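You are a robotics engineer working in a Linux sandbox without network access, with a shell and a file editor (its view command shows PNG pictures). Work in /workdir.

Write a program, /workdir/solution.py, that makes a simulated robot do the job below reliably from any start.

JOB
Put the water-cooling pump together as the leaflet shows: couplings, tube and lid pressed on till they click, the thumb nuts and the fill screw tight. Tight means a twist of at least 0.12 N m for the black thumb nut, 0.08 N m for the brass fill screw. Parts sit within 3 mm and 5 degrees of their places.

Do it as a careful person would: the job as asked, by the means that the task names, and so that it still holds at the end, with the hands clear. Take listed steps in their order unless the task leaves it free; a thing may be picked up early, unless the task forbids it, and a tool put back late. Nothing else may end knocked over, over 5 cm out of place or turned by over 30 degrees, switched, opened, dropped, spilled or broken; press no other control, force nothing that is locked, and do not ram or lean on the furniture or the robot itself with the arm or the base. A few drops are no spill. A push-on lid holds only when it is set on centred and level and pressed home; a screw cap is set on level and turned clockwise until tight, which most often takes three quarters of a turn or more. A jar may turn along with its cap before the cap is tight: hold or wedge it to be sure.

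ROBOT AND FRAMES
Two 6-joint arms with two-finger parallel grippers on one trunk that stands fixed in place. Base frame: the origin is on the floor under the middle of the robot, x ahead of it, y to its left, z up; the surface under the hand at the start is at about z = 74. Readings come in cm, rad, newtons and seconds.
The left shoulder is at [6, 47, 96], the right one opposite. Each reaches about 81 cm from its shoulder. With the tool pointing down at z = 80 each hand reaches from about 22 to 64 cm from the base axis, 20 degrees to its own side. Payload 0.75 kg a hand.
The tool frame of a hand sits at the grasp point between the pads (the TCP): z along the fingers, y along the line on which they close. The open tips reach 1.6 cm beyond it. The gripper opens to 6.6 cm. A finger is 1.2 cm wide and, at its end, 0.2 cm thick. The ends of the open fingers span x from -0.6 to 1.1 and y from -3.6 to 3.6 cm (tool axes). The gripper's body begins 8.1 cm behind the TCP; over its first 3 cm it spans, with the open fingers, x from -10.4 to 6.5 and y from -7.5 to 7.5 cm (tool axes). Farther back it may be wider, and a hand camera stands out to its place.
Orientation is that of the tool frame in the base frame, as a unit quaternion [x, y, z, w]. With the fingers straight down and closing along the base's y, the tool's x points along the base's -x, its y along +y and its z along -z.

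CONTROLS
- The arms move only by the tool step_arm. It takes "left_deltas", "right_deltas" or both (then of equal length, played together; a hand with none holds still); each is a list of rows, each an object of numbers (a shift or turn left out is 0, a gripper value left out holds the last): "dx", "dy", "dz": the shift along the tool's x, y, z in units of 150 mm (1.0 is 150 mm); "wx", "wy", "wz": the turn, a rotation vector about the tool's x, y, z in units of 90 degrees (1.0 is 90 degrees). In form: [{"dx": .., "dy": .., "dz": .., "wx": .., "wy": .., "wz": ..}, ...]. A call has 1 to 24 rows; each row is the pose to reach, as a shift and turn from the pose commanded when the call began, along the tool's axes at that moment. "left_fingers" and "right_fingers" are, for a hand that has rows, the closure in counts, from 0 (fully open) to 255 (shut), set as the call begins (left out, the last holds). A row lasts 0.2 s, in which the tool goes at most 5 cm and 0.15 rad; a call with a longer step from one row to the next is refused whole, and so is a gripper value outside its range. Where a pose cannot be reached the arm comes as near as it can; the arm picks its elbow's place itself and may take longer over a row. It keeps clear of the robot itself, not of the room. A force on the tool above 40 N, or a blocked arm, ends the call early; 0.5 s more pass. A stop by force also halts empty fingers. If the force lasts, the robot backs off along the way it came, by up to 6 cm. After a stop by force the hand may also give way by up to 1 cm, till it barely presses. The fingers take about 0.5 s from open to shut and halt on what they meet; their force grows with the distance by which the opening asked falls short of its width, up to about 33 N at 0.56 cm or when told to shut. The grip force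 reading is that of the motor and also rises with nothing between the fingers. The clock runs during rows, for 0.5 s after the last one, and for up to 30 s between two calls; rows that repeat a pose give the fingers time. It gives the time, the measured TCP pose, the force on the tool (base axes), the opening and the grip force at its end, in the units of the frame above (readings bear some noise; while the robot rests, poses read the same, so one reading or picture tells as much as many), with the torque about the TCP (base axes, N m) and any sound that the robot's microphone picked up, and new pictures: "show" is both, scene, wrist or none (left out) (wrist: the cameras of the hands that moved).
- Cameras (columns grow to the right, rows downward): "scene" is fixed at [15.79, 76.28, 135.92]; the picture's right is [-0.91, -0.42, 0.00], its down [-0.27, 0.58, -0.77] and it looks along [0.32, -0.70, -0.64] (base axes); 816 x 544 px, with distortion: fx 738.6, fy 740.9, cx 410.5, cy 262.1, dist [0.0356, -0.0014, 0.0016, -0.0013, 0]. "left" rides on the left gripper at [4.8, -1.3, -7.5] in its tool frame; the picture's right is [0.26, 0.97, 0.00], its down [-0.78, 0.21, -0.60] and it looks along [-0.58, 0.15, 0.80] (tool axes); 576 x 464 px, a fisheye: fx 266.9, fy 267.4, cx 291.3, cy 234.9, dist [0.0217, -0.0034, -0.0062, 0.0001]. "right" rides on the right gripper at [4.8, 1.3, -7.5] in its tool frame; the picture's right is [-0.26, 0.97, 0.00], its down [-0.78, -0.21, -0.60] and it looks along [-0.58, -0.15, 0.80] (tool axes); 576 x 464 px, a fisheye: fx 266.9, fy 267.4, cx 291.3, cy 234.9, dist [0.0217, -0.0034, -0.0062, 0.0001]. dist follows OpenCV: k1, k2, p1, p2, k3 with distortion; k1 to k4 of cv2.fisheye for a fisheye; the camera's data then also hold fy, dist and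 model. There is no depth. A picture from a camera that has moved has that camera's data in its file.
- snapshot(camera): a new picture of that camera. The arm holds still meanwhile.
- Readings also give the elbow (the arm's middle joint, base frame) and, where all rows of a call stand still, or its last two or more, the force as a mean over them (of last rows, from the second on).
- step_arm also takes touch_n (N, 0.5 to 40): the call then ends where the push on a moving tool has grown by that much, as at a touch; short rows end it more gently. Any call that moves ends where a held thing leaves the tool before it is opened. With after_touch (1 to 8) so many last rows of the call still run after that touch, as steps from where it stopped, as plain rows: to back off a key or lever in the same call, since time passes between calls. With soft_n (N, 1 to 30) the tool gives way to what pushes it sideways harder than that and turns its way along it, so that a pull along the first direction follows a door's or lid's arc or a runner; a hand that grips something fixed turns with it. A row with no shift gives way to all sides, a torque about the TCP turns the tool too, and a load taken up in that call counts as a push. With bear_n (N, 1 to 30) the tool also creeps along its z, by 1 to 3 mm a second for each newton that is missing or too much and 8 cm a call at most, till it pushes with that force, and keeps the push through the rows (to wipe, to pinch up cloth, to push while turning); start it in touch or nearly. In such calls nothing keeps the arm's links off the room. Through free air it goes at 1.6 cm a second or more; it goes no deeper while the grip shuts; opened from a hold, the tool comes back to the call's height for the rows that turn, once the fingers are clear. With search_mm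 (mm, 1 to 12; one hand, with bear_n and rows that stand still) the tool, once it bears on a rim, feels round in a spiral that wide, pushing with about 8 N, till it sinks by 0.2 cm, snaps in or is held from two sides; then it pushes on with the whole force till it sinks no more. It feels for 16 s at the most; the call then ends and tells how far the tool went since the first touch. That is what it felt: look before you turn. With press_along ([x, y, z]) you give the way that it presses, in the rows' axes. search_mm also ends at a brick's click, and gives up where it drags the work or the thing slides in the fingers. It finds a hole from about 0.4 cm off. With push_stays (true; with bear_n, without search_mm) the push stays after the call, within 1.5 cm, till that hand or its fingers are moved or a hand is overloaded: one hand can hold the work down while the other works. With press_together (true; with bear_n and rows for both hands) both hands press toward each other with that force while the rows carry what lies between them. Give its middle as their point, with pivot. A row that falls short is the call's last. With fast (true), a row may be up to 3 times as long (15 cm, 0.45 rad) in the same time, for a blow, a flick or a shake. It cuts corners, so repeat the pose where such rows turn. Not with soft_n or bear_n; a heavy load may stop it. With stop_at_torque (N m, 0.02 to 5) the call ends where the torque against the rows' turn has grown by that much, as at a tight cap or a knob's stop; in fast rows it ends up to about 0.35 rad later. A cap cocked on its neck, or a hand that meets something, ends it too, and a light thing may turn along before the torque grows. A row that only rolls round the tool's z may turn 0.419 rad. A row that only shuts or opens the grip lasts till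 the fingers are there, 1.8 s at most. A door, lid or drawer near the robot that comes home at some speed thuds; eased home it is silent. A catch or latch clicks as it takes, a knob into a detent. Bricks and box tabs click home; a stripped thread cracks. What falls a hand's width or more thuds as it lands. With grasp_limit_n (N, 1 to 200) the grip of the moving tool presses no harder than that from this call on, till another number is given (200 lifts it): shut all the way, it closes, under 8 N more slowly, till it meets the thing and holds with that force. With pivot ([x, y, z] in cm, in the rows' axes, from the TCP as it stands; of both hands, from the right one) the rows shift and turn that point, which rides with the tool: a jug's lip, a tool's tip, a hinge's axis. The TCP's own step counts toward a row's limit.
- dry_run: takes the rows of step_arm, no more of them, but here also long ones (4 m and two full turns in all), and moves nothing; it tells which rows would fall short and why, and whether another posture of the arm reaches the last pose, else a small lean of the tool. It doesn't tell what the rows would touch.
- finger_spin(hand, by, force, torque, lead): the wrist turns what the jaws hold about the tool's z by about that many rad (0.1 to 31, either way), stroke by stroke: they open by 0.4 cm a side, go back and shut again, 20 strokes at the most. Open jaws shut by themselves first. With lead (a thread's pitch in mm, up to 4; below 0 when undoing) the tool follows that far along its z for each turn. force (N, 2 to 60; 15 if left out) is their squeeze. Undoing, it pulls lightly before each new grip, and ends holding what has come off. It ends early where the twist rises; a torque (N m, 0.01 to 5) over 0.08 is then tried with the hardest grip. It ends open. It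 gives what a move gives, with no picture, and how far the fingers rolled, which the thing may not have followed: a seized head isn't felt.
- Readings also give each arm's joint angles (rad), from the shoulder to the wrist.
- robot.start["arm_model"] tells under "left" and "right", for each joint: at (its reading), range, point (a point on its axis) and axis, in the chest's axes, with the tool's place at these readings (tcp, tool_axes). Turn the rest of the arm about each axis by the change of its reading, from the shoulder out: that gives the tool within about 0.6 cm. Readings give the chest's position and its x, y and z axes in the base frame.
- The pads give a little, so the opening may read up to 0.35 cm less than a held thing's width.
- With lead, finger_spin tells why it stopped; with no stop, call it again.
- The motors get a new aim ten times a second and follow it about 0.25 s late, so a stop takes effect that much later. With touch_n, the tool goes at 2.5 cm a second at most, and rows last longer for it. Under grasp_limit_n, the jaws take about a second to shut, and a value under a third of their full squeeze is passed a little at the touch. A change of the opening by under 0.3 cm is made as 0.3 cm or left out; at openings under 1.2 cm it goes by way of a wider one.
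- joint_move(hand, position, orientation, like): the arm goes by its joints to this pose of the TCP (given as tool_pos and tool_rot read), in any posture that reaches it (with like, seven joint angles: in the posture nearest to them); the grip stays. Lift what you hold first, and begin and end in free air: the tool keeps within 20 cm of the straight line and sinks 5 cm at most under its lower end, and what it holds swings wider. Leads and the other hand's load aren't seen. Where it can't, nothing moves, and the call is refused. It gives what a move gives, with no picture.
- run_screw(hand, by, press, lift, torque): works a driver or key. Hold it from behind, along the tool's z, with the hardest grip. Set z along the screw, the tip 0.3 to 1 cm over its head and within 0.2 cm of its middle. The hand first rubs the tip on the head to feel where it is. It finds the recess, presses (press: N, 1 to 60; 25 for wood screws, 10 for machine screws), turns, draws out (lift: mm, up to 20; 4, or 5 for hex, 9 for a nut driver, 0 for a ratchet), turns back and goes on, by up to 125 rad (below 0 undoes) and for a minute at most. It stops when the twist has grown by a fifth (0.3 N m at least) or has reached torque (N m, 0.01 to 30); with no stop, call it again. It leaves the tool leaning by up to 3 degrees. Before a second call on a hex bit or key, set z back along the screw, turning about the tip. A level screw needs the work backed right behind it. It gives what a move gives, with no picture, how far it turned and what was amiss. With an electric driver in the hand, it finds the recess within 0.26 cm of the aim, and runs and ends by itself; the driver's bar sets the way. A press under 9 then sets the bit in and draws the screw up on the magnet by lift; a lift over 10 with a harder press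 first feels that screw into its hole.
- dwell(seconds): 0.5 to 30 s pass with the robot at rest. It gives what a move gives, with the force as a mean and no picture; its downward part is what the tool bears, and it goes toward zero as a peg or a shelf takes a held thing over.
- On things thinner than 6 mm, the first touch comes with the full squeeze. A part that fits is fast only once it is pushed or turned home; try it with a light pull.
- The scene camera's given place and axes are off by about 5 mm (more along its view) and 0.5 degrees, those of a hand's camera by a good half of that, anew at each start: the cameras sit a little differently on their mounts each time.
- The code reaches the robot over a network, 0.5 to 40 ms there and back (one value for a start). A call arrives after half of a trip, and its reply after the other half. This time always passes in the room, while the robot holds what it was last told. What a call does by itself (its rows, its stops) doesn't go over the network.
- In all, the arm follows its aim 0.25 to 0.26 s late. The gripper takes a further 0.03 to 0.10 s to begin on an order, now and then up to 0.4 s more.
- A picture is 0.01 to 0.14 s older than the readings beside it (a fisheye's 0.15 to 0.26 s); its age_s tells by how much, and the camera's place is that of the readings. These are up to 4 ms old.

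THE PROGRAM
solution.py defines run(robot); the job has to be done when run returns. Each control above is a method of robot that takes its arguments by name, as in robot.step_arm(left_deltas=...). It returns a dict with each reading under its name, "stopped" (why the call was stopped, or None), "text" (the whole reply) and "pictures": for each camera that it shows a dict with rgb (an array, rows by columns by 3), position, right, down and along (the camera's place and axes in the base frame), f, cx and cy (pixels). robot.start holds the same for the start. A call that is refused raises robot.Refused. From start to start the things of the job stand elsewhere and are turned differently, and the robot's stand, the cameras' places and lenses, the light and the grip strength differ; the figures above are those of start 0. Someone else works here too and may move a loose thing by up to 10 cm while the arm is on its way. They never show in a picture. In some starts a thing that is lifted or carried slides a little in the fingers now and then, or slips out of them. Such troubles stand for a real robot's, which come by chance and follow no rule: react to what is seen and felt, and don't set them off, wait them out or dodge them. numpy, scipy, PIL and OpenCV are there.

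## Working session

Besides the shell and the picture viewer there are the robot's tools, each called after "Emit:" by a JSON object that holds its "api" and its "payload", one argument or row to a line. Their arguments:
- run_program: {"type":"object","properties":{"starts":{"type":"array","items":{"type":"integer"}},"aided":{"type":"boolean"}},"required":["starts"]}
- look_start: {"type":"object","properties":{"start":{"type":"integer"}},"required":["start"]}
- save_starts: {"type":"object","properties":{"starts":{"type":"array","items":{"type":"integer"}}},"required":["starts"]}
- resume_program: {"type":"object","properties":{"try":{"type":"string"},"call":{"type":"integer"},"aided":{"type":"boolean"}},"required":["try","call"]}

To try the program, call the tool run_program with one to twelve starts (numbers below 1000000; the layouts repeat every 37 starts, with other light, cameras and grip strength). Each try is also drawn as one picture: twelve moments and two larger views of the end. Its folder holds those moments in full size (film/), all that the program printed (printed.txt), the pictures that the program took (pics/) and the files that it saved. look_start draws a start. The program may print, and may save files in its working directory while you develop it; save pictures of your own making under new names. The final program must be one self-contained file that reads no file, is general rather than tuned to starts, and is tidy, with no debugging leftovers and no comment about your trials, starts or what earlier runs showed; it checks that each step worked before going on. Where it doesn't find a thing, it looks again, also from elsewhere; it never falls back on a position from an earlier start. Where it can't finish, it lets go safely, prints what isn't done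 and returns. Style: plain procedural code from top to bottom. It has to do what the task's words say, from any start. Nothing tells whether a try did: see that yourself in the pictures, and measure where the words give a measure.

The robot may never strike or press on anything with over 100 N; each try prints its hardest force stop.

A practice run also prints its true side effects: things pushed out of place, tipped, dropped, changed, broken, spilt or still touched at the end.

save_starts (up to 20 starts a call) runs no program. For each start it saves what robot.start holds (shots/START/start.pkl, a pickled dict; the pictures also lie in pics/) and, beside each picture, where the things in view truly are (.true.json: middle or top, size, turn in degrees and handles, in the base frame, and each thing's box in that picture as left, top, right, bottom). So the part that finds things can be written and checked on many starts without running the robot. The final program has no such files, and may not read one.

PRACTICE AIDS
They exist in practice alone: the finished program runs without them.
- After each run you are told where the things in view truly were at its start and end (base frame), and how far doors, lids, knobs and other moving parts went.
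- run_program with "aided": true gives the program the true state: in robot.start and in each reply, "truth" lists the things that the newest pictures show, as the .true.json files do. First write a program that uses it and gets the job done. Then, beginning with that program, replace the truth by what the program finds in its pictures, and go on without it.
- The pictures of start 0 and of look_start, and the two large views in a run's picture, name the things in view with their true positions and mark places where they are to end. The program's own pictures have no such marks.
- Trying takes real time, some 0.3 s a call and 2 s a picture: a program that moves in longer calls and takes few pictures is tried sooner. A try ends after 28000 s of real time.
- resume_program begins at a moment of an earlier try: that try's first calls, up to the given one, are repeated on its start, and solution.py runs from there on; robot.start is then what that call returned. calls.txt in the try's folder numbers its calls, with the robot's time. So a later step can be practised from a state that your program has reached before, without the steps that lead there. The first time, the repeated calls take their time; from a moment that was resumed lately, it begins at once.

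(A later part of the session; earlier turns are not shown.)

```bash
cd /workdir && cat src/g_plan.py
```

```text
# ---------------------------------------------------------------- room for the hands

OBSTACLES = {}
# The trunk's front and top (x, z), and the balls on the hand (centre, radius) that the robot keeps off it.
TRUNK = np.array([16.7, 83.7])
HAND_BALLS = np.array([(x, side * y, z, r) for side in (1, -1) for x, y, z, r in (
    (0, 3.3, -1.6, 2.8), (0, 3.4, -5, 4), (0, 3.6, -9, 4.8), (-2, 1.1, -14, 6.3), (0, 0, -20, 6))])


def distance(shape, p):
    """Distance of points (in the shape's axes) from a shape; below zero inside it."""
    best = np.full(len(p), np.inf)
    for s in shape:
        if "low" in s:
            d = np.maximum(s["low"] - p, p - s["high"])
        else:
            r = np.linalg.norm(p[:, :2] - s["xy"], axis=1)
            d = np.c_[np.maximum(r - s["r"], s["bore"] - r if s["bore"] else -9),
                      np.maximum(s["z"][0] - p[:, 2], p[:, 2] - s["z"][1])]
        best = np.minimum(best, np.linalg.norm(np.maximum(d, 0), axis=1) + np.minimum(d.max(1), 0))
    return best


@functools.lru_cache(None)
def hand_points(width):
    """Points on the gripper in the tool frame; the fourth column is the room that each needs."""
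    points = []
    for back in (0, 0.7, 1.5, 2.5, 3.6, 5, 6.5, 8):
        for x in np.linspace(-0.13 - min(0.354 * back, 2.3), 0.835 + min(0.3 * back, 2), 3):
            for y in (max(0, min(0.15 * back - 0.3, 0.6)), min(0.23 + 0.41 * back, 3)):
                points += [(x, side * (width / 2 + y), 1.6 - back, 0.15 + 0.05 * back) for side in (1, -1)]
    for z in (-8.1, -11.1, -15):
        points += [(x, y, z, 1.0) for x in (-3.4, -1, 1, 3.4) for y in np.linspace(-7.5, 7.5, 8)]
        points += [(x, y, z, 1.0) for x in (-10.4, -8, -5.7, 5, 6.5) for y in (-3, 0, 3)]
    points += [(x, y, -6.8, 0.8) for x in (3.5, 6) for y in (-2, 0, 2)]
    points += [(0, 0, z, 6.0) for z in (-18, -22, -26)]
    return np.array(points)


@functools.lru_cache(None)
def thing_points(name):
    points = outline(SHAPES[kind(name)], 50 * X, 0.4 if kind(name) not in OBLONG else 1.0)[0]
    return np.c_[points, np.full(len(points), 0.2)]


def scenery(without=None):
    """Everything that stands in the way, as shape, inverse pose, middle and radius."""
    items = [(shape_of(name), T) for name, T in THINGS.items() if name != without] + list(OBSTACLES.values())
    return [(shape, inv(T), at(T, centre), radius) for shape, T in items for centre, radius in [bounds(shape)]]


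def room(world, T, points, limit=2.0):
    """The least gap, up to a limit, between the scenery and points that ride on pose T."""
    p, need = at(T, points[:, :3]), points[:, 3]
    for shape, back, centre, radius in world:
        near = np.linalg.norm(p - centre, axis=1) < radius + need + limit
        if near.any():
            limit = min(limit, (distance(shape, at(back, p[near])) - need[near]).min())
    return limit


def above_table(T, points):
    return (at(T, points[:, :3])[:, 2] - np.maximum(points[:, 3] - 0.2, 0)).min() - TABLE


def from_trunk(T):
    beyond = np.maximum(at(T, HAND_BALLS[:, :3])[:, ::2] - TRUNK, 0)
    return (np.hypot(*beyond.T) - HAND_BALLS[:, 3]).min()


def strain(hand, T, width, world, lift=2.5):
    """How awkward a pose of the hand is; infinite where it can't go there and lift off again."""
    q, points = joints_for(hand, T), hand_points(width)
    if q is None or joints_for(hand, shifted(T, lift * Z)) is None:
        return np.inf
    trunk = from_trunk(forward(hand, q)) if T[0, 3] < 40 else 9
    if above_table(T, points) < 0.03 or trunk < 0.1:
        return np.inf
    free = room(world, T, points)
    if free < 0:
        return np.inf
    return (1 / (free + 0.25) + 4 * max(0, 0.65 - q[2]) + 0.1 * abs(q[5]) + 0.3 * abs(q[3])
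            + 3 * max(0, q[4] - 1.9) + 2 * max(0, 0.4 - q[4]) + 1.5 * max(0, 1.8 - trunk))


def arm_gets_there(hand, T):
    """Asks the robot whether it would meet its own body at this pose."""
    arm = ARM[hand]
    over, goal = (backward(hand, shifted(T, d)) - arm["zero"] for d in (8 * Z, -0.2 * X - 0.2 * Z))
    base, path = forward(hand, arm["aim"]), list(np.linspace(arm["aim"], over, 21)[1:]) + [goal]
    text = call("dry_run", **{hand + "_deltas": [row(base, forward(hand, q)) for q in path]})["text"]
    return not re.search(r"\b%d\b.*\(row.*robot's body" % len(path), text)


# ---------------------------------------------------------------- planning

def hold(point, pad, opening, squeeze, across=None, side=0.0):
    """The grip point on a part, its place on the pads (tool x, z), the opening before, the force,
    the part's axis along which the pads have to close, and how far beside the point they do."""
    return {"point": point, "pad": pad, "opening": opening, "squeeze": squeeze, "across": across, "side": side}


MOUNTING = {
    "impeller": hold((0, 0, 2.05), (0.35, 1.3), 5.2, 12),
    "ring": hold((0, 0, 0.2), (0.3, 1.48), 1.3, 8, side=2.25),
    "top": hold((-0.2, 0, 1.1), (0.25, 1.0), 6.6, 200, Y),
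    "nut": hold((0, 0, 0.8), (0.2, 1.05), 3.0, 200),
    "coupling": hold((0, 0, 2.95), (0.35, 1.05), 3.0, 200),
    "strainer": hold((0, 0, 4.4), (0.35, 1.05), 3.2, 8),
    "tube": hold((0, 0, 3.0), (0.35, 0.5), 6.2, 200),
    "lid": hold((0, 0, 1.55), (0.35, 1.05), 6.4, 200),
    "screw": hold((0, 0, 1.5), (0.2, 1.1), 3.6, 200),
}
MOVING = {
    **MOUNTING, "body": hold((0, 0, 3.0), (0.35, 0.5), 6.6, 200, Y),
    "impeller": hold((0, 0, 1.7), (0.35, 1.0), 5.2, 15), "nut": hold((0, 0, 0.9), (0.35, 1.15), 3.0, 25),
    "coupling": hold((0, 0, 1.55), (0.35, 1.15), 3.0, 25), "tube": hold((0, 0, 5.8), (0.35, 0.4), 6.2, 25),
}
SPARE = {
    "body": [hold((x, 0, 3.0), (0.35, 0.5), 6.6, 200, Y) for x in (-5, -3, 3, 5)],
    "top": [hold((x, 0, 1.1), (0.25, 1.0), 6.6, 200, Y) for x in (-2.5, 2.5)]
    + [hold((*WELL, 2.85), (0.35, 1.2), 5.8, 200)],
    "coupling": [hold((0, 0, 1.75), (0.35, 1.1), 5.2, 20, Z)],
    "tube": [hold((0, 0, z), (0.35, 0.4), 6.2, 200) for z in (2.5, 7.5)],
}
SEATS = {"impeller": (*WELL, 2.78), "ring": (*WELL, 4.05), "top": (0, 0, 4.05),
         **{"nut %d" % (i + 1): (*xy, 6.24) for i, xy in enumerate(STUDS)},
         **{"coupling %d" % (i + 1): (*xy, 5.42) for i, xy in enumerate(PORTS)},
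         "strainer": (*WELL, 6.2), "tube": (*WELL, 6.23), "lid": (*WELL, 14.4), "screw": (*WELL, 15.76)}
# How far over its seat a part must hover to be clear of the pump.
HOVER = {"impeller": 2.2, "ring": 1.3, "top": 3.3, "nut": 1.1, "coupling": 1.3, "strainer": 1.6, "tube": 6.2,
         "lid": 1.4, "screw": 1.3}
OBLONG = ("body", "top")
THREADED = ("nut", "screw")
YAWS = np.arange(24) * 15 * DEG
FAILED = []


def stance(T):
    """1 for upright, 0 for lying, -1 for upside down."""
    return int(T[2, 2] > 0.7) - int(T[2, 2] < -0.7)


def pump():
    """Where the pump is, or where it is about to be moved."""
    return STATE.get("pump goal", {**LAST_SEEN, **THINGS}["body"])


def by_cost(options):
    return sorted(options, key=lambda option: option["cost"])


def closing_headings(P, across):
    """The level directions along which the pads can close on a thing at P; None if any will do."""
    if across is None and stance(P):
        return None
    line = np.cross(Z, P[:3, 2]) if across is None else P[:3, :3] @ across
    return [heading(line), heading(-line)] if abs(line[2]) < 0.4 else []


def grasps(name, P, holds, pitches, world, hands=HANDS, skews=(0,)):
    """The ways to take a thing that rests at P, the best first."""
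    found = []
    for grip in holds:
        (x, z), lines = grip["pad"], closing_headings(P, grip["across"])
        yaws = [(yaw, 0) for yaw in YAWS] if lines is None else [
            (line + (90 + skew) * DEG, skew) for line in lines for skew in skews]
        for hand, pitch, (yaw, skew), y in itertools.product(hands, pitches, yaws, {grip["side"], -grip["side"]}):
            R, centre = pointing(yaw, pitch * DEG), at(P, grip["point"])
            centre[2] = max(centre[2], TABLE + 1.68 - z, TABLE + 0.8 * bool(pitch))
            T, opening = frame(centre - R @ [0.35 if pitch else x, y, z], R), min(6.6, grip["opening"] + abs(skew) / 30)
            cost = strain(hand, T, opening, world) + abs(pitch) / 30 + abs(skew) / 15 + 0.4 * (grip is not holds[0])
            if cost < np.inf:
                cost += 2 * sum(h == hand and norm(gap(U, T) * [1, 1, 1, 3, 3, 3]) < 1.5 for h, U in FAILED)
                found.append({"cost": cost, "hand": hand, "tool": T, "pitch": pitch, "skew": skew, "hold": grip,
                              "opening": opening, "grip": squared(inv(T) @ P, grip), "place": None})
    return by_cost(found)


def squared(pose, grip):
    """The pose in the tool frame that a thing takes when the pads close on it."""
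    point = at(pose, grip["point"])
    if grip["side"]:
        return shifted(pose, (np.sign(point[1]) * (grip["side"] - 0.02) - point[1]) * Y)
    axis = pose[:3, 2] if grip["across"] is None else pose[:3, :3] @ grip["across"]
    turn = align(axis, unit(axis * ([1, 0, 1] if grip["across"] is None else Y)))
    return twisted(pose, np.r_[-point[1] * Y, rotvec(turn)], point)


def girth(name, pose, opening):
    """The opening at which the pads meet a thing that has this pose in the tool frame."""
    widths = np.arange(opening, 0, -0.05)
    pads = np.stack(np.meshgrid((0, 0.2, 0.35, 0.5, 0.7), widths / 2, (0.6, 1.0, 1.3, 1.55)), -1)
    touch = distance(SHAPES[kind(name)], at(inv(pose), pads.reshape(-1, 3))).reshape(len(widths), -1).min(1) < 0
    return widths[touch.argmax()]


def seat_hands(name, B, far=59.0):
    """The hands that can hold a part upright over its seat."""
    seat, grip, arm = at(B, SEATS[name]), MOUNTING[kind(name)], ARM["left"]
    wrist = seat[2] + grip["point"][2] + grip["pad"][1] + HOVER[kind(name)] + 1.5 + arm["links"][2] - arm["shoulder"][2]
    return [hand for hand in HANDS if 24 < stretch(hand, seat) < np.sqrt(far ** 2 - wrist ** 2) and seat[0] > 25]


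def seat_poses(name, hand, grip, world):
    """The poses of a part on its seat in which this hand can hold it, the best first."""
    B, part, found = pump(), kind(name), []
    seat, opening = at(B, SEATS[name]), MOUNTING[part]["opening"]
    for turn in (0,) if part == "top" else YAWS:
        P = frame(seat, B[:3, :3] @ spin(turn))
        T = shifted(P @ inv(grip), (1.3 if part == "ring" else 0.2) * Z)
        if part in THREADED and (room(world, T, hand_points(opening)) < 0 or from_trunk(T) < 0):
            return []
        cost = strain(hand, T, opening, world, HOVER[part] + 1.3)
        if cost < np.inf:
            cost += 0.5 * unit(B[:2, 3] - seat[:2]) @ T[:2, 0]
            found.append({"cost": cost + 0.6 * joints_for(hand, T)[5] * (part in THREADED), "pose": P})
    return by_cost(found)


def mounting_plans(name, P, world, seated):
    """The grasps that take an upright part straight to its seat. The dict seated remembers the seat's costs."""
    plans = []
    pitches, hands = ((0, 20, 35), HANDS) if name == "top" else ((0,), seat_hands(name, pump()))
    for grasp in grasps(name, P, [MOUNTING[kind(name)]], pitches, world, hands) if stance(P) == 1 else ():
        grip = grasp["grip"]
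        key = (grasp["hand"], round(grip[1, 3]), grasp["pitch"], name == "top" and grip[0, 0] > 0)
        if key not in seated:
            seated[key] = seat_poses(name, grasp["hand"], grip, scenery(name))
        if seated[key]:
            plans.append({**grasp, "cost": grasp["cost"] + seated[key][0]["cost"]})
    return by_cost(plans)


def resting(name, R, spot, level=TABLE):
    """The pose of a thing that rests on a level surface with its middle over a spot."""
    P = frame((0, 0, 0), R)
    low = at(P, thing_points(name)[:, :3])[:, 2].min()
    return frame(np.r_[(spot - middle(name, P))[:2], level - low], R)


def spots():
    grid = np.array([(x, y, TABLE) for x in range(25, 60, 2) for y in range(-44, 46, 2)], float)
    return grid[on_mat(grid) > 4]


def tipping_grasps(name, P, world):
    """The grasps after which a quarter turn of the wrist brings the part nearer to upright."""
    found = grasps(name, P, [MOVING[kind(name)]], (48, 52, 56, -34, -38, -42), world)
    return [g for g in found if stance(P) or g["tool"][:2, 2] @ P[:2, 2] < 0]


def progress(name, P, world, seated):
    """3: ready to be mounted, 2: upright, 1: can be stood up, 0: none of these."""
    if stance(P) == 1:
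        return 3 if mounting_plans(name, P, world, seated) else 2
    return int(stance(P) == 0 and bool(tipping_grasps(name, P, world)))


def placing(name, grasp, turn, spot, wanted, world, seated):
    """The grasp with a pose on this spot that gets the part as far as wanted, or None."""
    hand, pitch, grip, points, tried = grasp["hand"], grasp["pitch"], grasp["grip"], thing_points(name), 0
    for yaw in radial(hand, spot) + np.array([0, 30, -30, 60, -60, 90, -90, 120, -120, 150, -150, 180]) * DEG:
        R = pointing(yaw, (pitch - turn * np.sign(pitch)) * DEG)
        if joints_for(hand, frame(spot + 2 * Z, R)) is None:
            continue
        R = R @ grip[:3, :3]
        P = resting(name, align(R[:, 2], np.sign(R[2, 2]) * Z if stance(R) else unit(R[:, 2] * [1, 1, 0])) @ R, spot)
        if (strain(hand, P @ inv(grip), grasp["hold"]["opening"], world) < 3.5 and room(world, P, points) > 1.2
                and on_mat(at(P, points[:, :3])).min() > 1):
            if progress(name, P, world, seated) >= wanted:
                return {**grasp, "place": P}
            tried += 1
            if stance(P) == 1 and name != "top" or tried > 5:
                return None


def placings(name, options, turn, wanted, keep_off=()):
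    """The best few ways to put a part down after one of these grasps and a turn of the wrist."""
    picks = list({(g["hand"], g["pitch"], id(g["hold"])): g for g in options[::-1]}.values())
    places, world, seated = spots(), scenery(name) + list(keep_off), {}
    free = np.min([distance(shape, at(back, places + z * Z)) for shape, back, _, _ in world for z in (0.3, 2)], 0)
    free = np.minimum(free - 0.5 * bounds(SHAPES[kind(name)])[1], 8)
    away = np.linalg.norm(places - middle(name), axis=1)
    takers = (seat_hands(name, pump()) if wanted > 1 else ()) or HANDS
    awkward = np.array([min(abs(stretch(hand, s) - 44) for hand in takers) for s in places])
    cost = 6 / np.maximum(free, 0.1) + 0.06 * awkward + 0.02 * away
    usable = (free > 1.5) & (awkward < (13.5 if wanted == 3 else 30)) & (away > (0 if turn else 6))
    tries = by_cost({"cost": cost[i] + g["cost"], "spot": places[i], "grasp": g} for i in np.flatnonzero(usable) for g in picks
                    if stretch(g["hand"], places[i]) < 60 + 0.3 * max(0, g["pitch"] - turn * np.sign(g["pitch"])))
    plans = (placing(name, t["grasp"], turn, t["spot"], wanted, world, seated) for t in tries[:500])
    return itertools.islice(filter(None, plans), 3)


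def relay_plans(name, keep_off=()):
    """Ways to put a part down elsewhere, nearer to being mounted where that can be."""
    P, world, holds = THINGS[name], scenery(), [MOVING[kind(name)]] + SPARE.get(kind(name), [])
    level = grasps(name, P, holds[:1], (0, 20, 35, 48, 56, -20), world) or grasps(
        name, P, holds, (0, 20, 35, 48, 56, 64, -20, -35), world, HANDS, (0, 15, -15, 30, -30, 42, -42))
    tipping = [] if stance(P) == 1 else tipping_grasps(name, P, world)
    stages = {1: [(level, 0, 3), (level, 0, 2)], 0: [(tipping, 90, 3), (tipping, 90, 2), (level, 0, 1), (level, 0, 0)],
              -1: [(tipping, 90, 1), (level, 0, 0)]}[stance(P)]
    for stage in stages:
        yield from placings(name, *stage, keep_off)


def in_the_way(name):
    """A loose part without which this one could be grasped, or None."""
    for thing in sorted(THINGS, key=lambda t: norm(middle(t) - middle(name)))[1:5]:
        if thing in SEATS and thing != "ring" and grasps(
                name, THINGS[name], [MOVING[kind(name)]], (0, 20, 35, 48, 56, -20), scenery(thing)):
            return thing


def needs_relay(name, B):
    P = THINGS[name]
    return stance(P) != 1 or all(stretch(hand, P[:3, 3]) > 58.5 for hand in seat_hands(name, B))


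def pump_cost(B):
    """About how much work the rest of the job takes with the pump at B."""
    cost = 0.0
    for name in SEATS:
        if name not in MOUNTED:
            hands = seat_hands(name, B, 57.8)
            if not hands:
                return np.inf
            cost += 0.015 * max(0, min(stretch(hand, at(B, SEATS[name])) for hand in hands) - 48)
            if name in THINGS:
                cost += needs_relay(name, B) * (0.5 if name not in ("ring", "top") else 2)
    return cost


def slide_path(B, P):
    twist = gap(B, P)
    count = int(norm(twist[:3]) / 1.5 + abs(twist[5]) / 0.2) + 2
    return [twisted(B, share * twist, B[:3, 3]) for share in np.linspace(0, 1, count)]


def pump_plans(must):
    """Ways to slide the pump to where the job is easier, each with the parts that have to make room."""
    B, plans = THINGS["body"], []
    marks = {name: at(T, thing_points(name)[::2, :3]) for name, T in THINGS.items() if name != "body"}
    for name, (shape, T) in OBSTACLES.items():
        points = at(T, outline(shape, 50 * X, 1.0)[0])
        marks[name] = points[points[:, 2] < TABLE + 8]
    names, first = list(marks), np.cumsum([0] + [len(m) for m in marks.values()])[:-1]
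    marks, plate = np.vstack(list(marks.values())), SHAPES["body"][0]["high"]
    fixed = np.array([name not in SEATS or name == "ring" for name in names])
    wanted = np.array([3.0 if name in OBSTACLES or name == "ring" else 1.5 for name in names])

    def gaps(T):
        beyond = np.maximum(np.abs(at(inv(T), marks)[:, :2]) - plate[:2], 0)
        return np.minimum.reduceat(np.hypot(*beyond.T), first)

    places, now = [], gaps(B)
    for spot, turn in itertools.product(spots(), np.arange(-90, 91, 22.5) * DEG):
        P = frame(np.r_[spot[:2], B[2, 3]], spin(turn) @ B[:3, :3])
        if min(stretch(hand, spot) for hand in HANDS) < 57 and 4 * must < norm(spot - B[:3, 3]) < 30:
            if (gaps(P) > wanted)[fixed].all() and on_mat(at(P, thing_points("body")[:, :3])).min() > 1.5:
                places.append({"cost": pump_cost(P) + 0.05 * norm(spot - B[:3, 3]) + 0.4 * abs(turn), "place": P})
    picks = grasps("body", B, [MOVING["body"]] + SPARE["body"], (0, 15, 30, 40, 50), scenery())
    limit = 99 if must else pump_cost(B) - 1.5
    walls = [item for item, name in zip(scenery("body"), [n for n in THINGS if n != "body"] + list(OBSTACLES))
             if name not in SEATS]
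    for option in by_cost(places):
        if option["cost"] > limit:
            break
        P, path = option["place"], slide_path(B, option["place"])
        along = np.array([gaps(T) for T in path])
        hit = (along.min(0) < np.minimum(1.0, now - 0.1)) | (along[-1] < wanted)
        blockers = [name for name, h in zip(names, hit) if h]
        cost = option["cost"] + 0.15 * np.maximum(0, 4 - along[-1])[~hit].sum()
        if hit[fixed].any() or cost > limit:
            continue
        cost += sum(0.3 if needs_relay(name, P) else 0.8 for name in blockers) + ("top" in blockers)
        for grasp in picks if cost < limit else ():
            effort = max(strain(grasp["hand"], T @ inv(B) @ grasp["tool"], 6.6, walls) for T in path[::-2])
            if effort < np.inf:
                plans.append({**grasp, "cost": cost + 0.2 * (effort + grasp["cost"]), "place": P, "blockers": blockers})
                limit = min(limit, plans[-1]["cost"])
    return by_cost(plans)
```

```bash
cd /workdir && cat src/h_handle.py
```

```text
# ---------------------------------------------------------------- getting about

def open_to(hand, width):
    play(hand, [ARM[hand]["aim"]] * 2, **{hand + "_fingers": int(np.clip(38.2 * (6.6 - width), 0, 255))})


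def shut(hand, force):
    play(hand, [ARM[hand]["aim"]] * 3, **{hand + "_fingers": 255}, grasp_limit_n=force)


def settle(hand, T, tolerance=0.1, tries=3):
    """Moves to T until the readings show the tool within the tolerance. Returns what is left."""
    for _ in range(tries):
        move(hand, T, 1.2)
        miss = norm(gap(T, tool(hand))[:3] * [1, 1, 0.7])
        if miss < tolerance:
            break
    return miss


def rise(hand, height, pace=1.5):
    """Lifts the tool straight up, as far as the arm reaches."""
    for up in np.arange(height, 0.3, -1.0):
        if joints_for(hand, shifted(tool(hand), up * Z), 0.01) is not None:
            move(hand, shifted(tool(hand), up * Z), pace)
            return


def loaded_points(hand):
    """The points of the gripper and of what it holds, in the tool frame."""
    arm = ARM[hand]
    points = hand_points(round(arm["width"], 1))
    if not arm["held"]:
        return points
    load = thing_points(arm["held"])
    return np.vstack([points, np.c_[at(arm["grip"], load[:, :3]), load[:, 3]]])


def leg_room(hand, A, B, arc, world, points):
    """The least gap around the hand on its way from A to B."""
    count = int(max(norm(gap(A, B)[:3]) / 1.5, np.abs(backward(hand, A) - backward(hand, B)).max() / 0.12)) + 2
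    least = 2.0
    for share in np.linspace(0, 1, count):
        T = between(hand, A, B, share, arc)
        if from_trunk(T) < -0.6:
            return -1.0
        least = min(least, room(world, T, points), above_table(T, points))
    return least


def lifted(hand, T, z):
    """The reachable pose at height z that is nearest to being straight over T."""
    for back in (0, 2, 4, 7, 10, 14):
        U = shifted(T, max(0, z - T[2, 3]) * Z - back * way(radial(hand, T[:3, 3])))
        if joints_for(hand, U, 0.0) is not None:
            return U


def route(hand, start, goal, world, points):
    """The lowest clear way between two poses: its least gap, and its legs as (pose, arc)."""
    first, last = (max(0, 1.3 - min(room(world, T, points), above_table(T, points))) for T in (start, goal))
    best = (-9.0, [(goal, True)])
    for z in max(start[2, 3], goal[2, 3]) + np.array([0, 2, 4, 7, 10, 14, 18, 23]):
        A, B = lifted(hand, start, z), lifted(hand, goal, z)
        if A is None or B is None:
            continue
        far = norm(gap(A, B)[:2]) > 1.5 or norm(gap(A, B)[3:]) > 0.15
        least = min(leg_room(hand, A, B, True, world, points) + (0 if far else max(first, last)),
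                    leg_room(hand, start, A, False, world, points) + first,
                    leg_room(hand, B, goal, False, world, points) + last)
        best = max(best, (least, [(A, False), (B, True), (goal, False)]), key=lambda b: b[0])
        if least >= 1.2:
            break
    return best


def home(hand):
    return frame((27, 43 if hand == "left" else -43, 103), pointing(0))


def travel(hand, goal, pace=3.5):
    """Takes the hand to a pose by a clear way, with the other hand out of it."""
    if STATE["busy"] != hand:
        travel(other(hand), home(other(hand)))
    STATE["busy"] = hand
    world, points = scenery(ARM[hand]["held"]), loaded_points(hand)
    least, legs = route(hand, tool(hand), goal, world, points)
    if least < 1.2:
        via = frame(ARM[hand]["shoulder"] + 40 * way(0.6 * radial(hand, goal[:3, 3])) + 4 * Z, pointing(0))
        first, second = route(hand, tool(hand), via, world, points), route(hand, via, goal, world, points)
        if min(first[0], second[0]) > least + 0.2:
            least, legs = min(first[0], second[0]), first[1] + second[1]
    if least < 0:
        raise Mishap("there is no clear way")
    for T, arc in legs:
        if norm(gap(tool(hand), T) * [1, 1, 1, 10, 10, 10]) > 0.5:
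            move(hand, T, pace if arc else 0.7 * pace, arc=arc)


def below_top(name, T):
    """How far the fingertips of a tool at T are below the top of a thing."""
    points = outline(shape_of(name), 50 * X, 1.0)[0]
    return at(THINGS[name], points)[:, 2].max() - at(T, [0.35, 0, 1.6])[2]


def view_over(hand, name, T):
    """A pose near grasp T from which the camera sees the thing well."""
    points, world = at(THINGS[name], thing_points(name)[:, :3]), scenery()
    clear, ahead = below_top(name, T), np.cross(T[:3, 1], Z)
    best = (-9, shifted(T, 2.5 * Z))
    for up, back in itertools.product((2.5, 4.5, 1.2, 0.6), (0, 2, 4, 6, 9, -2, -4)):
        U = shifted(T, (clear + up) * Z - back * ahead)
        worth = in_view(hand, U, points).mean() - 0.015 * abs(back) - 0.02 * abs(up - 2.5)
        if worth > best[0] and strain(hand, U, 6.6, world, 0) < np.inf:
            best = (worth, U)
    return best[1]


# ---------------------------------------------------------------- taking and putting down

def flipped(name, T):
    """A round thing's pose after it is turned end over end."""
    return twisted(T, np.r_[0, 0, 0, np.pi * unit(np.cross(T[:3, 2], Z + 0.1 * X))], middle(name, T))


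def check_place(pic, name, reach):
    """Updates the pose of a resting thing from a close picture."""
    P = THINGS[name]
    spread = (0.6, 0.06, 0.006 if stance(P) else 0.03, 0.12)
    T, score, count, _ = refit(pic, name, P, spread, reach)
    note("check", name, score, count, gap(P, T))
    if kind(name) == "coupling":
        U, rival, _, _ = refit(pic, name, flipped(name, P), spread, reach)
        note("flipped", rival)
        T, score = (U, rival) if rival > score + 0.1 else (T, score)
    THINGS[name] = T
    show(pic, name)
    if score < CONVINCING[kind(name)] - 0.13 or count < 15:
        THINGS[name] = P
        forget(name)
        raise Mishap("the %s is not where it was" % name)


def check_width(hand):
    arm = ARM[hand]
    name = arm["held"]
    if not max(0.15, arm["girth"] - 0.6) < arm["width"] < arm["girth"] + 0.45:
        if arm["width"] < 0.15:
            forget(name)
        raise Mishap("the %s is not in the fingers as it should be" % name)


def check_grip(hand, pic):
    """Updates the pose of the held thing from a picture, as it was taken or as it has slid since."""
    check_width(hand)
    arm, T = ARM[hand], tool(hand)
    name, taken = arm["held"], T @ arm["taken"]
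    turn, pad = np.kron(np.eye(2), T[:3, :3]), at(T, [0.35, 0, 1.1])
    shape, near = shape_of(name), neighbours(pic, name, taken)

    def fitted(start, spread):
        return fit(pic, shape, start, (taken, pad, turn @ np.diag(spread) ** 2 @ turn.T), near, (8, 4, 2))[:2]

    firm = (0.15, 0.04, 0.1, 0.04, 0.04, 0.08) if name == "ring" else (0.15, 0.04, 0.06, 0.008, 0.015, 0.02)
    P, score = fitted(THINGS[name], firm)
    if score < 0.78:
        starts = [twisted(taken, np.r_[0, 0, 0, angle * T[:3, 1]], pad) for angle in (0, 0.25, -0.25, 0.5, -0.5)]
        slid, rival = max((fitted(slide(pic, shape, start, 24, near)[1], (0.6, 0.04, 0.6, firm[3], 0.3, firm[5]))
                           for start in starts), key=lambda f: f[1])
        note("rival", rival, gap(arm["taken"], inv(T) @ slid))
        if rival > max(score + 0.2, 0.6):
            P, score, arm["taken"] = slid, rival, inv(T) @ slid
    note("grip", name, score, gap(arm["taken"], inv(T) @ P), arm["width"])
    if score > CONVINCING[kind(name)] - 0.2:
        arm["grip"], THINGS[name] = inv(T) @ P, P
    show(pic, name)


def close_on(name, plan):
    arm = ARM[plan["hand"]]
    grip = squared(inv(tool(plan["hand"])) @ THINGS[name], plan["hold"])
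    shut(plan["hand"], plan["hold"]["squeeze"])
    arm.update(held=name, plan=plan, grip=grip, taken=grip, girth=girth(name, grip, plan["opening"]))
    note("took", name, arm["width"], arm["girth"])


def grasp_at(name, plan):
    """Looks at a thing from close by and closes the fingers on it as planned."""
    hand, before = plan["hand"], THINGS[name]
    FAILED.append((hand, plan["tool"]))
    if ARM[hand]["width"] < 6.4:
        open_to(hand, 6.6)
    travel(hand, view_over(hand, name, plan["tool"]))
    check_place(look(hand), name, 25)
    point, moved = at(before, plan["hold"]["point"]), gap(before, THINGS[name])
    turn = moved[5] if kind(name) in OBLONG or not stance(before) else 0
    T = twisted(plan["tool"], np.r_[at(THINGS[name], plan["hold"]["point"]) - point, 0, 0, turn], point)
    if (norm(moved * [1, 1, 1, 4, 4, 4]) > 2 or joints_for(hand, T, 0.0) is None
            or room(scenery(), T, hand_points(plan["opening"])) < -0.2):
        raise Mishap("the %s lies a little elsewhere" % name)
    if plan["opening"] < 6.4:
        open_to(hand, plan["opening"])
    over = shifted(T, min(below_top(name, T) + 0.8, tool(hand)[2, 3] - T[2, 3]) * Z)
    if norm(gap(tool(hand), over)[:2]) > 3:
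        travel(hand, over)
    settle(hand, over, 0.2, 2)
    if settle(hand, T, 0.12) > 0.45:
        raise Mishap("the fingers do not get down to the %s" % name)
    close_on(name, plan)
    try:
        check_width(hand)
    except Mishap:
        ARM[hand]["held"] = None
        open_to(hand, plan["opening"])
        raise
    FAILED.pop()


def take(name, plan):
    grasp_at(name, plan)
    rise(plan["hand"], 3.0)
    check_grip(plan["hand"], look(plan["hand"]))


def holding(hand, P):
    """The tool pose that holds the held thing at P."""
    return P @ inv(ARM[hand]["grip"])


def release(hand, width):
    arm = ARM[hand]
    play(hand, [arm["q"] - SAG])
    arm["held"] = None
    open_to(hand, width)


def step_back(hand, name):
    """Takes the open hand off a thing and a picture of it."""
    T = tool(hand)
    rise(hand, 1.5, 0.7)
    rise(hand, below_top(name, tool(hand)) + 1.0)
    open_to(hand, 6.6)
    travel(hand, view_over(hand, name, T))
    return look(hand)


def landing(plan):
    """The tool pose that rests the held thing on its place, as level as the hand can hold it there."""
    hand, P = plan["hand"], plan["place"]
    name, grip = ARM[hand]["held"], ARM[hand]["grip"][:3, :3]
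    slid = rotvec(plan["grip"][:3, :3].T @ grip)
    for share in np.linspace(0, 1, 6):
        T = holding(hand, resting(name, P[:3, :3] @ rot(share * slid), middle(name, P)))
        free = above_table(T, hand_points(plan["opening"]))
        if joints_for(hand, T, 0.0) is not None and free > -0.2:
            break
    return shifted(T, max(0, -0.2 - free) * Z)


def set_down(plan):
    """Puts the held thing on the table as planned and sees how it has come to rest."""
    hand = plan["hand"]
    name = ARM[hand]["held"]
    travel(hand, shifted(landing(plan), 2.0 * Z))
    check_grip(hand, look(hand))
    T = landing(plan)
    settle(hand, shifted(T, 0.5 * Z), 0.3, 2)
    move(hand, shifted(tool(hand), (T[2, 3] - 0.1 - tool(hand)[2, 3]) * Z), 0.5)
    note("down", name, gap(plan["place"], THINGS[name]))
    check_width(hand)
    release(hand, plan["hold"]["opening"])
    THINGS[name] = resting(name, plan["place"][:3, :3], middle(name))
    check_place(step_back(hand, name), name, 12)


def put_away(hand):
    """Puts down what the hand holds, wherever there is room."""
    arm = ARM[hand]
    name, plan = arm["held"], arm["plan"]
    options = [{**plan, "grip": arm["grip"], "pitch": pitch} for pitch in {plan["pitch"], 0, 52, -34}]
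    stages = [(options, 0, wanted) for wanted in (3, 2, 1, 0)] + [([plan], 0, 0)]
    found = next(itertools.chain.from_iterable(placings(name, *stage) for stage in stages), None)
    if found is None:
        raise Mishap("there is no room to put the %s down" % name)
    set_down(found)


def first_possible(plans):
    return next((plan for plan in itertools.islice(plans, 30) if arm_gets_there(plan["hand"], plan["tool"])), None)


def relay(name, keep_off=()):
    """Puts a part, or else what keeps the hand from it, on a better spot."""
    plan = first_possible(relay_plans(name, keep_off))
    if plan is None and in_the_way(name):
        P = THINGS[name]
        keep_off = [*keep_off, ([drum(12, -6, 6, "clear")], inv(frame(middle(name, P))), middle(name, P), 9.0)]
        name = in_the_way(name)
        plan = first_possible(relay_plans(name, keep_off))
    if plan is None:
        raise Mishap("the %s can't be grasped" % name)
    note("relay", name, plan["hand"], plan["tool"][:3, 3], plan["pitch"], plan["skew"], plan["place"][:3, 3])
    take(name, plan)
    set_down(plan)


def bring(name):
    """Gets a part upright into a hand that can mount it, by way of the table where needed."""
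    for _ in range(6):
        plan = first_possible(mounting_plans(name, THINGS[name], scenery(), {}))
        if plan:
            note("bring", name, plan["hand"], plan["tool"][:3, 3])
            return take(name, plan)
        relay(name)
    raise Mishap("the %s does not get to the pump" % name)


def level(B):
    return frame(np.r_[B[:2, 3], TABLE], spin(heading(B[:3, 0])))


def slide_pump(plan):
    """Draws the pump, which is too heavy to carry, over the mat."""
    hand = plan["hand"]
    grasp_at("body", plan)
    start, goal = tool(hand), holding(hand, plan["place"])
    goal[2, 3] = start[2, 3] + 0.5
    try:
        move(hand, shifted(start, 0.5 * Z), 0.5)
        move(hand, goal, 1.0)
        note("slid", gap(goal, tool(hand)), ARM[hand]["force"])
    finally:
        release(hand, 6.6)
        THINGS["body"] = level(THINGS["body"])
    check_place(step_back(hand, "body"), "body", 25)


def place_pump(must):
    """Moves the pump to where the hands can work on it from above, if that is needed or pays."""
    for _ in range(12):
        plan = first_possible(pump_plans(must or pump_cost(THINGS["body"]) == np.inf))
        if plan is None:
            return
        note("pump", plan["hand"], plan["pitch"], plan["place"][:3, 3], plan["blockers"], plan["cost"])
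        if not plan["blockers"]:
            return slide_pump(plan)
        shape = SHAPES["body"]
        swept = [(shape, inv(T), T[:3, 3], 11.0) for T in slide_path(THINGS["body"], plan["place"])[::-2]]
        STATE["pump goal"] = plan["place"]
        try:
            relay(plan["blockers"][0], swept)
        finally:
            del STATE["pump goal"]
```

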